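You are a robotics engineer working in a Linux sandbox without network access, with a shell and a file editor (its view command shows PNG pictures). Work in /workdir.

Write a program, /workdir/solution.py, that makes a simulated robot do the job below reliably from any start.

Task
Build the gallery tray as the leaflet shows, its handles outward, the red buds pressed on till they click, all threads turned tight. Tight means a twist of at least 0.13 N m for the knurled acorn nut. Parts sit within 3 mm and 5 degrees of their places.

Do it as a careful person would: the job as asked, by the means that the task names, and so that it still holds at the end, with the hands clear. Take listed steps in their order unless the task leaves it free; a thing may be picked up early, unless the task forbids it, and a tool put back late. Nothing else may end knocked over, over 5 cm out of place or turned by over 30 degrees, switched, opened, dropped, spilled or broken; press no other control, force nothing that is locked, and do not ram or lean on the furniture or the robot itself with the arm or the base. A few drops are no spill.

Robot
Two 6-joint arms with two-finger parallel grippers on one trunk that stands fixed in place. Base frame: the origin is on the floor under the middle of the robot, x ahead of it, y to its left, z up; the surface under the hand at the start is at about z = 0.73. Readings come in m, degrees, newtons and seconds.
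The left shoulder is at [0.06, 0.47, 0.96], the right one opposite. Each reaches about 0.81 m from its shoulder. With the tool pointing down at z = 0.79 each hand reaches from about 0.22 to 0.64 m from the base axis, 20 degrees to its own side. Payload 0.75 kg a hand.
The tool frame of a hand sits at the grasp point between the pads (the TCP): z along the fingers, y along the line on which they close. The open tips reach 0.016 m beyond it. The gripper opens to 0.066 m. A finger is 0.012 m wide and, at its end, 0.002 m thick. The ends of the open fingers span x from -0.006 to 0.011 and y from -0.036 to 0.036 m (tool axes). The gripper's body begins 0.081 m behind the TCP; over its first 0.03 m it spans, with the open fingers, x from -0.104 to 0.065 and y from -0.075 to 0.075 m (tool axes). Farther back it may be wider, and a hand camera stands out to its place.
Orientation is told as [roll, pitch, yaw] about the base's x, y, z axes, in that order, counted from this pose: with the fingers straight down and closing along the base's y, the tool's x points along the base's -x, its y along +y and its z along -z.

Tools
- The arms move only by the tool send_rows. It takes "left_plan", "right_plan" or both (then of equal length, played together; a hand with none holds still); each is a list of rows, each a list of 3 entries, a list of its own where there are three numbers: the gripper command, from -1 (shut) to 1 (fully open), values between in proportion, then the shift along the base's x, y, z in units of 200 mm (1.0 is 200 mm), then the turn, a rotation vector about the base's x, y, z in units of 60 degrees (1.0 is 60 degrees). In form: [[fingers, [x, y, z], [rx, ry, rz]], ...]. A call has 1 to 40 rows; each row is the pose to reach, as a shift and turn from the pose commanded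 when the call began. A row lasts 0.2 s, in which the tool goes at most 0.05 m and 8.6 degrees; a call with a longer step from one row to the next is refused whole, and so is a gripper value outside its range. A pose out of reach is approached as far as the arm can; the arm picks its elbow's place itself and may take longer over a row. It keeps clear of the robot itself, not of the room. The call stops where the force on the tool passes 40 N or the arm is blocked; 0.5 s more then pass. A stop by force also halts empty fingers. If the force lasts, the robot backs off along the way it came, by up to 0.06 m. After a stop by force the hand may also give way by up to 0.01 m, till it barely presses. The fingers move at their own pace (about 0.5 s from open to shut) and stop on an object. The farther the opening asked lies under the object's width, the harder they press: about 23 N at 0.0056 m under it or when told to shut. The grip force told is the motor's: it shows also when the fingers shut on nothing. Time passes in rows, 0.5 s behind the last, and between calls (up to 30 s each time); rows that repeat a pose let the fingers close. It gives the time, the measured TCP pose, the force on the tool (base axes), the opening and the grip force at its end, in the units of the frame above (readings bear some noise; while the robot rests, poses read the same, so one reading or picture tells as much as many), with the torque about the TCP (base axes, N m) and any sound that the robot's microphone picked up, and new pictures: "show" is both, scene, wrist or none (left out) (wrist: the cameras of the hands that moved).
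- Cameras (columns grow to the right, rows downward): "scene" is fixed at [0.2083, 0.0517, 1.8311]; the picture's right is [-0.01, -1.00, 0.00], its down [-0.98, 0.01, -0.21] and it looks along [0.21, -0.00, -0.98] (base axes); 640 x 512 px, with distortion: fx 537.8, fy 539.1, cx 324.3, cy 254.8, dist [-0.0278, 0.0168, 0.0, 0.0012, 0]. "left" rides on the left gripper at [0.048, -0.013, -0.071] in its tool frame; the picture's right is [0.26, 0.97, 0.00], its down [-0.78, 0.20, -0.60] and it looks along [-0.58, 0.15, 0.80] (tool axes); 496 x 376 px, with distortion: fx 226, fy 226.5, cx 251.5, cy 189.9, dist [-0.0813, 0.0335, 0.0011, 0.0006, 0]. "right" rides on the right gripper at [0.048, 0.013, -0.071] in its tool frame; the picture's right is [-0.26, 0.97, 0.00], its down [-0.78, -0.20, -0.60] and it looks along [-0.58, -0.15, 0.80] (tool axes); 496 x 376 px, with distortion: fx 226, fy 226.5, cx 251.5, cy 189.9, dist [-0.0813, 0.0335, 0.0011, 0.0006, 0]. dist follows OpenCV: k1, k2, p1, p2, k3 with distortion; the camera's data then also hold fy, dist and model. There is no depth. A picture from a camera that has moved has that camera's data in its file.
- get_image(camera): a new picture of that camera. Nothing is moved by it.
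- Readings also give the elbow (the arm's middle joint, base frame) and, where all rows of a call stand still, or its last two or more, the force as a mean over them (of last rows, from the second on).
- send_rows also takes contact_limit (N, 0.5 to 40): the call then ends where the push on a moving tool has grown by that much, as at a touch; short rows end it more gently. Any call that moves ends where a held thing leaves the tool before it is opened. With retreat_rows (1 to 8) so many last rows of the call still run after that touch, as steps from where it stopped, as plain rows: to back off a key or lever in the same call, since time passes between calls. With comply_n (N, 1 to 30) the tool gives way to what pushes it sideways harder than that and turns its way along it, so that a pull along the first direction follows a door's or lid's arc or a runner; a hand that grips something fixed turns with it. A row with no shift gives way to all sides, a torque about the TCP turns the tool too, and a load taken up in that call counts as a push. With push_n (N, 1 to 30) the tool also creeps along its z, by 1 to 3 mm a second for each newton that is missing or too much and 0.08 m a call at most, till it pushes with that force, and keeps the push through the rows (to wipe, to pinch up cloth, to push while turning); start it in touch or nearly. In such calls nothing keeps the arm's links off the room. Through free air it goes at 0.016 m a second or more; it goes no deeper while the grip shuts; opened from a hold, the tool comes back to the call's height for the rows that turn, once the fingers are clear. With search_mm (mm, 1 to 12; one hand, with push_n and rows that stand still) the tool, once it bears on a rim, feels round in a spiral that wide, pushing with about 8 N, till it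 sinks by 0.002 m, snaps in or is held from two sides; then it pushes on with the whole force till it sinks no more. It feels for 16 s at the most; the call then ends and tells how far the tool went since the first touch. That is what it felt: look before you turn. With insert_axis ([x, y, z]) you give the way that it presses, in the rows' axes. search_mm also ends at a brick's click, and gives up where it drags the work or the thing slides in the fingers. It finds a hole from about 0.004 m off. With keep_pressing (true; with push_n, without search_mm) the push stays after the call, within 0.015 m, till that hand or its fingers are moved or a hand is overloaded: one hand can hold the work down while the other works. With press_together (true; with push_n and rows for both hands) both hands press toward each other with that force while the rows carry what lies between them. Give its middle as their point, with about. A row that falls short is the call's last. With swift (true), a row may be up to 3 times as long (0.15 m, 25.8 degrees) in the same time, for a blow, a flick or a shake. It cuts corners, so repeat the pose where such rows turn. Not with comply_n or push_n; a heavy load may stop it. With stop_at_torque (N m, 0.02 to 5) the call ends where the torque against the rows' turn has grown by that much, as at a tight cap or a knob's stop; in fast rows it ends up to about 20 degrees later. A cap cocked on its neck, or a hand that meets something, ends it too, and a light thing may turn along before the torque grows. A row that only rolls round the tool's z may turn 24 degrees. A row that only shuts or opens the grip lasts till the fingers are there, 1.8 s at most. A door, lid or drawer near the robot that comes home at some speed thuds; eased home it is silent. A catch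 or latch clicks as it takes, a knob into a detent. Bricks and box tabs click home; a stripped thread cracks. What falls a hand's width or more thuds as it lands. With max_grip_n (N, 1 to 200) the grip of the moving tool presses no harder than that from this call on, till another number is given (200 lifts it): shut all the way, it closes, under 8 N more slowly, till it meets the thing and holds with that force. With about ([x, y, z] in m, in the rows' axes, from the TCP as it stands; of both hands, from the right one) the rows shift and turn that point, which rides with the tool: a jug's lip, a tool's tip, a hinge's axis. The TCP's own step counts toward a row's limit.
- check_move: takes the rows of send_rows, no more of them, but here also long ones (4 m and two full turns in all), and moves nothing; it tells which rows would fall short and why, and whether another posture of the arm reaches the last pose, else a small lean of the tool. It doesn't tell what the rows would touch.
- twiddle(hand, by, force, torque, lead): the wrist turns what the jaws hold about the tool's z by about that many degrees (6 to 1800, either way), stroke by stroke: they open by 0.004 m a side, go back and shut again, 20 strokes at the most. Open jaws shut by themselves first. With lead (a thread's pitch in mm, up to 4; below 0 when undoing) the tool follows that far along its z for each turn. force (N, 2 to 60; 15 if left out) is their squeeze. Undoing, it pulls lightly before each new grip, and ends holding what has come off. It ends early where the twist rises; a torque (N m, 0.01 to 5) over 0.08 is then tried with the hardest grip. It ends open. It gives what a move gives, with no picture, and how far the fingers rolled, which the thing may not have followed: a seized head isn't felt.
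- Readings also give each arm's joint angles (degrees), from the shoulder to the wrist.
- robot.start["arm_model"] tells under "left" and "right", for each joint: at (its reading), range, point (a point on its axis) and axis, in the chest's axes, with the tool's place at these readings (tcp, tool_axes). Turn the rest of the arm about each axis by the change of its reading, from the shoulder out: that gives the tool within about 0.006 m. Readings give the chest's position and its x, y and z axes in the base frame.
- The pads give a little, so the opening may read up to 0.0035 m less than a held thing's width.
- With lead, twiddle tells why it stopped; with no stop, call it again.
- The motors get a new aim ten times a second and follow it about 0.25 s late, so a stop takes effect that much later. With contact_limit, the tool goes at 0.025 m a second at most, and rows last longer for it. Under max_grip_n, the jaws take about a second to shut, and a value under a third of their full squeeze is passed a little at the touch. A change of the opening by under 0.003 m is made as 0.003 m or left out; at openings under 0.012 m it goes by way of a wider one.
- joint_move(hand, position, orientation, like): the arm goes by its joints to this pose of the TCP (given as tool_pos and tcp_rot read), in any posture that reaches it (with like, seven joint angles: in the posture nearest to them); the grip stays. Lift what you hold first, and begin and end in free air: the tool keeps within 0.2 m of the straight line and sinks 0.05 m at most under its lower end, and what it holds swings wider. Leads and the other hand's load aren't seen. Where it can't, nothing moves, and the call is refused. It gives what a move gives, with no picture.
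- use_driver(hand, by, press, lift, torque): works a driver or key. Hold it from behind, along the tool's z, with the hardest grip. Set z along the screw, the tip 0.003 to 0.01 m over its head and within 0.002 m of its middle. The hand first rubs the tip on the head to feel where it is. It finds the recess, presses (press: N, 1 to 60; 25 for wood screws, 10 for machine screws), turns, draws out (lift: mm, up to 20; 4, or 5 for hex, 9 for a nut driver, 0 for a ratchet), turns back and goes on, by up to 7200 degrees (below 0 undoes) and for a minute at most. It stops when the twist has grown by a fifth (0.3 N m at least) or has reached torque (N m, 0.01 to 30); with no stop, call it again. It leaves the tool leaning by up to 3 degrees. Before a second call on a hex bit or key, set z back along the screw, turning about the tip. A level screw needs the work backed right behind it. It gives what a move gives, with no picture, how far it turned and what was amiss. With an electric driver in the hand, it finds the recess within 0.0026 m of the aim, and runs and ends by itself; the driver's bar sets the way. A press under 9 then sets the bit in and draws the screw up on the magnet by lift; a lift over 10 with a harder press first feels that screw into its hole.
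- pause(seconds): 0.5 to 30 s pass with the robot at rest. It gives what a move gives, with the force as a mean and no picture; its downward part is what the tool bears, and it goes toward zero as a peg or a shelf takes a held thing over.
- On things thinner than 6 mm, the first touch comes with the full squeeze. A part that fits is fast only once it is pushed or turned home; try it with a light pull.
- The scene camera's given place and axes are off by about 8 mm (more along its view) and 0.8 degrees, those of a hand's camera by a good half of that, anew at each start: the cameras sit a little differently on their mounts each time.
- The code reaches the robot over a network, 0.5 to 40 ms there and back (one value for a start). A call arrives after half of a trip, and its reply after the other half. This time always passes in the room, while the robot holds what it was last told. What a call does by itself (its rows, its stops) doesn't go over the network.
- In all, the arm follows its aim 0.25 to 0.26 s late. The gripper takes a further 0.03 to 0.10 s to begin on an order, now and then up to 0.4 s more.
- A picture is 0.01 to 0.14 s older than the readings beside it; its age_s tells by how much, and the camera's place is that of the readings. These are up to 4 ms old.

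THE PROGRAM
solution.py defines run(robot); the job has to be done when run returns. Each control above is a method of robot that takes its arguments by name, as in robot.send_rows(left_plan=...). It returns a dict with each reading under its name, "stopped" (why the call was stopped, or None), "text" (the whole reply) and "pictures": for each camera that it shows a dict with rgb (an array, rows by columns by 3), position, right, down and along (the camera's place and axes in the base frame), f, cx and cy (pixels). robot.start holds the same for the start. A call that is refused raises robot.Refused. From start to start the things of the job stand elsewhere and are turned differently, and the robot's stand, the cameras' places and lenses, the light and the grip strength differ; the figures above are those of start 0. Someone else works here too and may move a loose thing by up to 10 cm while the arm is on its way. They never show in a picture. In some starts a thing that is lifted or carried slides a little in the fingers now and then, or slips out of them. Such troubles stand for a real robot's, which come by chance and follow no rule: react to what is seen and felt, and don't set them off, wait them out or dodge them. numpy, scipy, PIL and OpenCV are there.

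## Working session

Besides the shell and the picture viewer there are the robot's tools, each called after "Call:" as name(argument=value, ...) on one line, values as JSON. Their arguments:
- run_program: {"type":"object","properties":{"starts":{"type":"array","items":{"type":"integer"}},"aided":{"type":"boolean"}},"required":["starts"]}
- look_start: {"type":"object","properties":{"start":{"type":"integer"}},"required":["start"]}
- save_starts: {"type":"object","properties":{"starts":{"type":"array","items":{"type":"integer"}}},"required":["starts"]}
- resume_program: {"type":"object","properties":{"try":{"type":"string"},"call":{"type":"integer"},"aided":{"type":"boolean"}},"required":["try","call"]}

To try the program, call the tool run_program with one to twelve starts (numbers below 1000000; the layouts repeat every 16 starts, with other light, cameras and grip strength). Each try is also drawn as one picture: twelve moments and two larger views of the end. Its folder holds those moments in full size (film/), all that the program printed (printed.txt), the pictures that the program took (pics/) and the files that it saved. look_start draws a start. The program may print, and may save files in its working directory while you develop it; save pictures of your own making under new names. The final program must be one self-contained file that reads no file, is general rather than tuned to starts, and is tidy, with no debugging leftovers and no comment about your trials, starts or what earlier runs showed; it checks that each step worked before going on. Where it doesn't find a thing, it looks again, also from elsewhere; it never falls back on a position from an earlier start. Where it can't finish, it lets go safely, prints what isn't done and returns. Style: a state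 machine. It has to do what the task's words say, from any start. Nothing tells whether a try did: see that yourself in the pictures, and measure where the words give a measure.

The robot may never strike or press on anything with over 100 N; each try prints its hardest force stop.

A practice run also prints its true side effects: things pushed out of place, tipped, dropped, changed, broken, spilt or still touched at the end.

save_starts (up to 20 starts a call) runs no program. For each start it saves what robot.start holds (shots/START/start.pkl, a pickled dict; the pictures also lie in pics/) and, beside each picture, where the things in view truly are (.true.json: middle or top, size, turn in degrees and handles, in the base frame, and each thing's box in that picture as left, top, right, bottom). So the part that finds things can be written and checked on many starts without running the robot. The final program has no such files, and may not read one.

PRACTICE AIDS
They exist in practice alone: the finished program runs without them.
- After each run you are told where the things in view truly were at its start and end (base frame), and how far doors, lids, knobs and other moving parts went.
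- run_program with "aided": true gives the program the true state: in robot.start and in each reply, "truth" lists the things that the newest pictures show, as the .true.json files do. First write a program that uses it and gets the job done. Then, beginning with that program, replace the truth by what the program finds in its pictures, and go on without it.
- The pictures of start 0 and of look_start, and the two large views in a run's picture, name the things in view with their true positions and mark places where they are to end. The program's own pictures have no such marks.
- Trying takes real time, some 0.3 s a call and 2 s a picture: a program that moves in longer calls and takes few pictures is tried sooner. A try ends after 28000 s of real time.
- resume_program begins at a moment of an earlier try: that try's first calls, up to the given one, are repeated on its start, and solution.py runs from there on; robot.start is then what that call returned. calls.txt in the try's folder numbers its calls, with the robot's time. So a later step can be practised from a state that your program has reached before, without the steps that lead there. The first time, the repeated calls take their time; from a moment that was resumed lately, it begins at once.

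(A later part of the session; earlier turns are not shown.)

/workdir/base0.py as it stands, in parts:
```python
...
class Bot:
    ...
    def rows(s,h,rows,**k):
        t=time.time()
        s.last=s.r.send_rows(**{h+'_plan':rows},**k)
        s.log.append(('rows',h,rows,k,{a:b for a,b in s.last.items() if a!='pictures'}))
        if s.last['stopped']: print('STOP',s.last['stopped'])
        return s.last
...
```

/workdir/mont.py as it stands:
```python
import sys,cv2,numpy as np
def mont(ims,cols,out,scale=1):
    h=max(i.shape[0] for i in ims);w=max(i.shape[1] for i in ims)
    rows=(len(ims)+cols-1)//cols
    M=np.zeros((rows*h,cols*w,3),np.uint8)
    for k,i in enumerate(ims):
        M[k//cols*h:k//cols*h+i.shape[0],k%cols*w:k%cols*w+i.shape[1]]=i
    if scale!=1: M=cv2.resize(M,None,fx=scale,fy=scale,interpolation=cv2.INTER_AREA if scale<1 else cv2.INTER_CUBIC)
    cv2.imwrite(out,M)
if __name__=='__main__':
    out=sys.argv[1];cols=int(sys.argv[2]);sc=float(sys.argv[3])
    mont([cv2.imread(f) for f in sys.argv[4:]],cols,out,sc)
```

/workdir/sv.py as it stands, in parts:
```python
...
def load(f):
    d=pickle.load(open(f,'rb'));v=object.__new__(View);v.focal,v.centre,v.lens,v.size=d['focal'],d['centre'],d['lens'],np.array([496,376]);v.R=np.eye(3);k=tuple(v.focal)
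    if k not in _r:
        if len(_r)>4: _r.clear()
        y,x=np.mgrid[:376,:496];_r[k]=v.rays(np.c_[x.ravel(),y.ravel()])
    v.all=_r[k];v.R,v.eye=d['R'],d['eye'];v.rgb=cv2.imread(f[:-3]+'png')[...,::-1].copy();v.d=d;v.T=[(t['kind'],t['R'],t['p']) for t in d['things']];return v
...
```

```bash
cd /workdir && cat mock.py mall.sh; cat v/w2.log
```

```text
"""kinematic stand-in for the simulator"""
import dev,core,sys,os,pickle,types
from dev import *
from scipy.spatial import cKDTree
MOUNT={s:(camera_pose(dict(right=[.26*g,.97,0],down=[-.78,.2*g,-.6],along=[-.58,.15*g,.8],position=[0,0,0]))[0],np.array([.048,-.013*g,-.071])) for s,g in(('left',1),('right',-1))}
class Seg:
    def __call__(s,rgb):
        L=rgb[...,0];o=np.zeros((188,248,23),'f4')
        for c in np.unique(L): o[...,c]=9*cv2.GaussianBlur(cv2.resize((L==c).astype('f4'),(248,188),interpolation=cv2.INTER_AREA),(0,0),.4)
        return o-np.arange(23,dtype='f4')*1e-4
core.Segmenter=Seg
class Obj:
    def __init__(s,kind,R,p): s.kind,s.R,s.p,s.by,s.on,s.turned,s.snap=kind,R,p,None,None,0,False
    def cloud(s): return CLOUDS[s.kind]@s.R.T+s.p
class Arm:
    chain,inverse=Hand.chain,Hand.inverse
class Mock:
    Refused=type('Refused',(Exception,),{})
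    def __init__(s,n,seed=0):
        s.rng=np.random.default_rng(seed);O=pickle.load(open('/workdir/v/off.pkl','rb'));s.T=[Obj(*x) for x in pickle.load(open('/workdir/v/lay.pkl','rb'))[n]];s.A={};s.t=0;s.told=set();s.heard=''
        for h,g in(('left',-1),('right',1)):
            a=s.A[h]=Arm();a.side,a.sign,a.shoulder=h,g,np.array([.06,-g*.47,.96]);a.off,a.he=O[16+(n+seed)%16,h];a.cmd=DOWN,np.array([.35,-g*.16,1.]);a.q=a.inverse(*a.cmd);a.op=.066;a.held=None;a.tw=0
        s.start=dict(s.reply(),pictures={h:s.picture(h) for h in s.A})
    def dump(s): return s.T,s.A,s.t
    def true(s,a): R,p=a.chain(a.q+a.off[:6])[:2];return R,p+a.off[6:]
    def reply(s,stop=None):
        r=dict(t=s.t,stopped=stop,text=s.heard);s.heard=''
        for h,a in s.A.items():
            R,p=a.chain(a.q)[:2];r.update({h+'_tool_pos':p.round(4),h+'_tcp_rot':Rotation.from_matrix(R@DOWN).as_euler('xyz',degrees=True).round(1),h+'_force':[0,0,0],h+'_wrist_torque':-R[:,2]*a.tw,h+'_opening':a.op,h+'_joint angles':np.insert(a.q/DEG,2,0).round(1)})
        return r
    def picture(s,h):
        a=s.A[h];R,p=a.chain(a.q)[:2];Rc,pc=R@MOUNT[h][0],p+R@MOUNT[h][1];pic=dict(position=pc,right=Rc[:,0],down=Rc[:,1],along=Rc[:,2],f=226.,fy=226.5,cx=251.5,cy=189.9,dist=np.array([-.0813,.0335,.0011,.0006,0]))
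        if not hasattr(s,'rays'):
            v=types.SimpleNamespace(focal=[226,226.5],centre=[251.5,189.9],lens=pic['dist'],R=np.eye(3));y,x=np.mgrid[:376,:496];s.rays=View.rays(v,np.c_[x.ravel(),y.ravel()])
        R,p=s.true(a);M=[(o.kind,o.R,o.p) for o in s.T]+[('finger+',R,p+R[:,1]*a.op/2),('finger-',R,p-R[:,1]*a.op/2)]
        L=cast(M,p+R@a.he[1],s.rays@(R@a.he[0]).T)[1].reshape(376,496).astype('u1');return dict(pic,rgb=np.dstack([L,L*11,L*50]))
    def get_image(s,camera):
        s.t+=.3;return dict(pictures={camera:s.picture(camera)},truth=[dict(name=NAME[o.kind],centre=o.p+o.R@((CLOUDS[o.kind].min(0)+CLOUDS[o.kind].max(0))/2),tilt=tilt_of(o.R)/DEG) for o in s.T[1:]])
    def joint_move(s,hand,position,orientation,like):
        a=s.A[hand];a.cmd=Rotation.from_euler('xyz',orientation,degrees=True).as_matrix()@DOWN,np.array(position);a.q=a.inverse(*a.cmd);return s.reply()
    def get(s,k): return next(o for o in s.T if o.kind==k)
    def say(s,key,*a):
        if key not in s.told: s.told.add(key);dev.PX.log('MOCK',*a);print('  MOCK',dev.PX.n,*a)
    def floor(s,p): m=s.T[0];return np.where((abs((p-m.p)@m.R)[...,:2]<BOARD).all(-1),.74,.73)
    def stack(s,k):
        return 22+sum({'plate':2.2,'baluster':29.9,'rail':8,'handle':8,'rosette':8}.get(o.kind,0) for o in s.T if o.on is not None and k in o.on and not o.by)
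    def studs(s,o):
        F=s.get('frame');H={'plate':STUDS,'rail':STUDS,'handle':[(0,45),(0,-45)]}.get(o.kind,[(0,0)]);H=np.c_[H,np.zeros(len(H))]*MM
        if o.kind in('baluster','rosette') and o.R[2,2]<0: H[:,2]=HEIGHT[o.kind]
        h=(H@o.R.T+o.p-F.p)@F.R/MM;d=np.linalg.norm(h[:,None,:2]-np.array(STUDS),axis=2);return d.argmin(1),d.min(1),h[:,2]
    def block(s,a):
        """how far the held thing must be raised"""
        o=a.held
        if o.kind!='frame':
            k,d,z=s.studs(o);top=np.where(k<4,78,75.6)
            if o.on is None and d.max()<(8 if o.kind in RADIUS else 12):
                if (z>top-.1).all(): return 0
                if d.max()>1.1: return (top-z).max()*MM
                o.on=set(k);dev.PX.log('MOCK on',d.round(2))
            if o.on is not None:
                if (z>top+1).all(): o.on=None;return 0
                low=max(s.stack(j) for j in k)
                if o.kind=='nut': low=76-min(o.turned/360,6)
                if o.kind=='bud' and not o.snap:
                    if z[0]<top[0]-14: o.snap=True;s.heard='heard: snap'
                    else: low=top[0]-3
                return max((low-z).max(),0)*MM
        c=o.cloud();return max((s.floor(c)-c[:,2]).max()-.0005,0)
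    def carry(s,a):
        o=a.held;R,p=s.true(a);old=o.R,o.p;o.R,o.p=R@o.own[0],p+R@o.own[1]
        if o.kind in DROOP and o.droop<DROOP[o.kind]:
            pad=p+R@TIP;want=np.clip((pad[2]-o.z0)/.15,0,DROOP[o.kind])
            if want>o.droop: S=turn(unit(np.cross(UP,o.p-pad))*(want-o.droop));o.droop=want;o.R,o.p=S@o.R,pad+S@(o.p-pad);o.own=R.T@o.R,(o.p-p)@R
    def fingers(s,a,g):
        want=(g+1)/2*.066;R,p=s.true(a)
        if a.held and want>a.op:
            o=a.held;a.held=o.by=None;F=s.get('frame')
            if o.on is not None:
                k,d,z=s.studs(o);on=o.on;o.on=None;low=max(s.stack(j) for j in k);o.on=on
                if o.kind in('nut','bud'): low=z[0]
                if z.min()-low>6: s.say((id(o),'fall'),o.kind,'slides down',z.min()-low)
                if o.kind in RADIUS: o.R,o.p=F.R,F.p+F.R@[*STUDS[k[0]],low]*MM
                else: o.R=F.R if F.R[:,0]@o.R[:,0]>0 else F.R@rot_z(np.pi);o.p=F.p+F.R@[*np.mean([STUDS[j] for j in k],0),low]*MM
            elif not o.pinned:
                c=o.cloud();gap=(c[:,2]-s.floor(c)).min();mid=o.p+o.R[:,2]*HEIGHT.get(o.kind,0)/2;t=tilt_of(o.R)/DEG
                if gap>.006: s.say((id(o),'drop',dev.PX.n),o.kind,'DROPPED',gap)
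                if o.kind in RADIUS and 35<t<145: z=unit(o.R[:,2]*[1,1,0]);o.R=swing(o.R[:,2],z)@o.R;o.p=np.r_[mid[:2],s.floor(mid)+RADIUS[o.kind]]-z*HEIGHT[o.kind]/2
                elif o.kind in RADIUS: o.R,o.p=np.eye(3),np.r_[mid[:2],s.floor(mid)]
                else: o.R=rot_z(heading(o.R[:,0]));o.p=np.r_[o.p[:2],s.floor(o.p)]
        if not a.held and want<a.op:
            for o in s.T[1:][::-1]:
                c=(o.cloud()-p)@R
                if o.kind=='plate': c=c[CLOUDS['plate'][:,2]>.003]
                c=c[(abs(c[:,0]-.004)<.008)&(abs(c[:,2]-.003)<.013)&(abs(c[:,1])<a.op/2)]
                if len(c) and np.ptp(c[:,1])>max(want,.0015):
                    a.held,o.by,a.op=o,a.side,np.ptp(c[:,1])-.0003*(o.kind!='plate');o.pinned=o.on is not None;o.droop,o.z0=0,(p+R@TIP)[2]
                    if not o.pinned: o.p=o.p-R[:,1]*(c[:,1].min()+c[:,1].max())/2
                    o.own=R.T@o.R,(o.p-p)@R;return
        if not a.held: a.op=want
    def send_rows(s,stop_at_torque=None,**k):
        (h,rows),=k.items();a=s.A[h[:-5]];R0,p0=a.cmd;stop=None
        if not 1<=len(rows)<=40: raise s.Refused('rows')
        P=[a.cmd]+[(turn(np.array(r[2])*60*DEG)@R0,p0+np.array(r[1])*.2) for r in rows]
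        for (Ra,pa),(Rb,pb) in zip(P,P[1:]):
            w=turn_of(Ra.T@Rb)
            if norm(pa-pb)>.05 or norm(w)>(24 if norm(w[:2])<1e-3 and norm(pa-pb)<1e-5 else 8.6)*DEG: raise s.Refused(f'step {norm(pa-pb)} {w/DEG}')
        for r,(R,p) in zip(rows,P[1:]):
            s.t+=.2;a.cmd=R,p;s.fingers(a,r[0]);q=a.inverse(R,p);q[5]+=2*np.pi*np.round((a.q[5]-q[5])/2/np.pi)
            if np.isnan(q).any() or (q<LOWEST-11*DEG).any() or (q>HIGHEST+2.5*DEG).any(): s.say(('lim',dev.PX.n),'joint limit',q/DEG)
            if abs(q-a.q).max()>30*DEG: s.say(('jump',dev.PX.n),'joint jump',(q-a.q)/DEG,a.q/DEG)
            play=np.array([.31,max(1.85*np.hypot(*(p-a.shoulder)[:2])-.26,.25),.36,.25,.05,.35])*DEG*.9;q=q+np.array([0,.5,.3,0,.2,0])*DEG;old=s.true(a);q6=a.q[5];a.q=np.clip(a.q,q-play,q+play);o=a.held;a.tw=.1*np.sign(q6-a.q[5])
            if o and o.kind=='nut' and o.on is not None:
                o.turned+=(q6-a.q[5])/DEG;a.tw+=np.clip((o.turned-2160)*.009,0,.27)
                if o.pinned: F=s.get('frame');o.p=o.p+UP*((76-min(o.turned/360,6))*MM+F.p[2]-o.p[2])
                if stop_at_torque and a.tw>.1+stop_at_torque: stop='torque';a.cmd=a.chain(a.q)[:2];break
            if o and o.pinned and o.kind=='plate':
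                R1,p1=s.true(a);S=rot_z(turn_of(R1@old[0].T)[2])
                for x in(o,s.get('frame')): x.R,x.p=S@x.R,(p1+S@(x.p-old[1]))*[1,1,0]+x.p[2]*UP
            elif o and not o.pinned:
                s.carry(a);up=s.block(a)
                if up>0: R1,p1=a.chain(a.q)[:2];q6=a.q[5];a.q=a.inverse(R1,p1+up*UP);a.q[5]=q6;s.carry(a)
            R1,p1=s.true(a);C=gripper_corners(a.op)@R1.T+p1
            if (C[:,2]-s.floor(C)).min()<-.002: s.say(('floor',dev.PX.n),'hand in floor',(C[:,2]-s.floor(C)).min())
            b=s.A['left' if a.side=='right' else 'right'];R2,p2=s.true(b)
            if norm(p1-R1[:,2]*.1-p2+R2[:,2]*.1)<.2: s.say(('arms',dev.PX.n),'hands close',norm(p1-R1[:,2]*.1-p2+R2[:,2]*.1))
            for x in s.T[1:]:
                if x is o or norm(x.p-p1)>.35: continue
                c=x.cloud()[CLOUDS[x.kind][:,2]>.003*(x.kind=='plate')-1e-6];g=gripper_gap((c-p1)@R1,a.op)
                if g<-.001 and not(o and o.on is not None and x.kind=='frame' and g>-.003): s.say(('hit',id(x),dev.PX.n),a.side,'hits',x.kind,round(g*1e3,1))
                if x.kind=='bud' and x.on is not None and not x.snap and g<-.004: x.snap=True;s.heard='heard: snap'
                if o and o.on is None and x.kind!='frame' and norm(x.p-o.p)<.3 and cKDTree(c).query(o.cloud(),distance_upper_bound=.0008)[0].min()<1: s.say(('hit2',id(x),dev.PX.n),o.kind,'touches',x.kind)
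        s.t+=.5;return s.reply(stop)
if __name__=='__main__':
    cfg=json.loads(os.environ.get('CFG','{}'));cfg.setdefault('snap',0);cfg.setdefault('setbacks',6)
    for a in sys.argv[1:]:
        n=int(a);os.makedirs(f'/workdir/mk/{n}',exist_ok=True);os.chdir(f'/workdir/mk/{n}');print('#',n,flush=True);m=Mock(n%16+16,n//32)
        if cfg.get('resume'): m.T,m.A,m.t=pickle.load(open(cfg['resume'],'rb'))[1]
        else: os.system('rm -rf ck snap')
        dev.run(m,cfg);print([o.kind for o in m.T[2:] if o.on is None or o.kind=='nut' and o.turned<2175 or o.kind=='bud' and not o.snap],flush=True)
#!/bin/bash
# mock on layouts given (default all), two at a time
L=${@:-$(seq 16 31)}; echo $L | tr ' ' '\n' | CFG='{"steps":0}' xargs -P2 -I{} sh -c 'python mock.py {} > mk/o{}.txt 2>&1'
for i in $L; do cat mk/o$i.txt | grep -v "^\[\]\|The tray is built\|(call" | cut -c1-200 | head -${N:-12}; done
1281 [752, 348, 442, 86, 160]
```

```bash
cd /workdir && python - <<'E'
import pickle,numpy as np
np.set_printoptions(precision=3,suppress=True,linewidth=170)
R=pickle.load(open('runs/026_start50/rows.pkl','rb'))
for n,k,r in R:
    if n in(105,106,108,109,110,130,132):
        P=k['left_plan'];print(n,len(P),r['left_tool_pos'],r['left_tcp_rot'],r['left_force'],r['left_wrist_torque'],r['left_joint angles'])
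        if n in(108,110): print(np.array([np.r_[np.array(x[1])*200,np.array(x[2])*60] for x in P[:10]]).round(1))
E
python sv.py 026_start50 100 115; ls runs/026_start50 runs/026_start50/film
```

```text
105 1 [0.5781, 0.1535, 0.7756] [-2.4, -10.9, -8.5] [-4.0, 2.0, 2.8] [0.07, 0.0, -0.12] [32.1, 57.8, 0.0, 51.2, -2.4, 60.1, 24.3]
106 9 [0.5693, 0.1577, 0.7925] [-4.9, -7.7, -8.7] [21.6, -13.1, -16.0] [0.44, -0.15, 0.02] [31.0, 55.4, 0.0, 52.4, 1.8, 63.3, 21.2]
108 32 [0.5595, 0.1636, 0.7985] [-3.4, -4.0, -9.3] [1.6, 0.0, -3.4] [0.22, 0.07, -0.04] [31.0, 55.4, 0.0, 50.9, 1.8, 68.8, 20.9]
[[ -0.8  -0.9   6.2   0.1  -0.   -0.2]
 [ -2.3  -0.8  18.3   0.1  -0.1  -0.4]
 [ -3.6  -0.5  30.4   0.2  -0.1  -0.5]
 [ -4.9  -0.1  42.5   0.2  -0.1  -0.7]
 [ -6.1   0.4  54.5   0.1  -0.1  -0.6]
 [ -8.2  -1.4  63.1   0.2  -0.1  -0.5]
 [-10.8   0.1  61.7   0.6   0.5  -0.5]
 [-15.9  -2.   61.3   0.5   1.5   2.8]
 [-24.1  -5.2  60.7   0.3   2.9   8.1]
 [-32.4  -8.3  60.1   0.3   4.3  13.4]]
109 9 [0.5543, 0.166, 0.8352] [-2.2, -0.4, -10.0] [10.0, -5.8, -14.5] [0.37, 0.0, -0.01] [30.9, 55.2, 0.0, 44.0, 2.0, 79.8, 20.5]
110 32 [0.538, 0.1634, 0.8512] [1.0, 2.8, -2.0] [-9.9, 6.0, -6.1] [0.36, 0.09, 0.04] [32.5, 55.0, 0.0, 41.2, 0.6, 86.8, 30.4]
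[[ -0.7   0.4   6.2   0.1   0.1  -0.5]
 [ -1.6   0.8  18.8   0.1   0.1  -0.6]
 [ -2.4   1.3  31.4   0.    0.2  -0.6]
 [ -4.2  -0.4  40.3   0.2   0.1  -0.4]
 [ -6.5   1.   39.4   0.6   0.7  -0.4]
 [-10.5  -1.4  39.2   0.8   1.    3. ]
 [-17.6  -4.9  38.8   1.2   1.6   8.5]
 [-24.6  -8.2  38.4   1.6   2.   14. ]
 [-31.8 -11.3  38.    2.1   2.4  19.6]
 [-39.  -14.2  37.5   2.5   2.6  25.1]]
130 9 [0.5277, 0.176, 0.8163] [-4.2, 4.4, 16.6] [13.5, -7.4, -9.5] [0.54, 0.2, 0.02] [29.9, 49.7, 0.0, 58.6, 6.4, 71.9, 44.7]
132 27 [0.4216, 0.1357, 0.8328] [-8.5, -2.6, 86.1] [1.8, -0.2, -3.8] [0.11, 0.61, -0.02] [45.8, 33.3, 0.0, 86.2, -9.2, 56.2, 136.5]
runs/026_start50:
calls.txt
ck
film
film.png
pics
printed.txt
rows.pkl
snap
solution.py
trace.txt

runs/026_start50/film:
00_0s.png
01_27s.png
02_58s.png
03_85s.png
04_116s.png
05_154s.png
06_194s.png
07_245s.png
08_307s.png
09_394s.png
10_503s.png
11_602s.png
```

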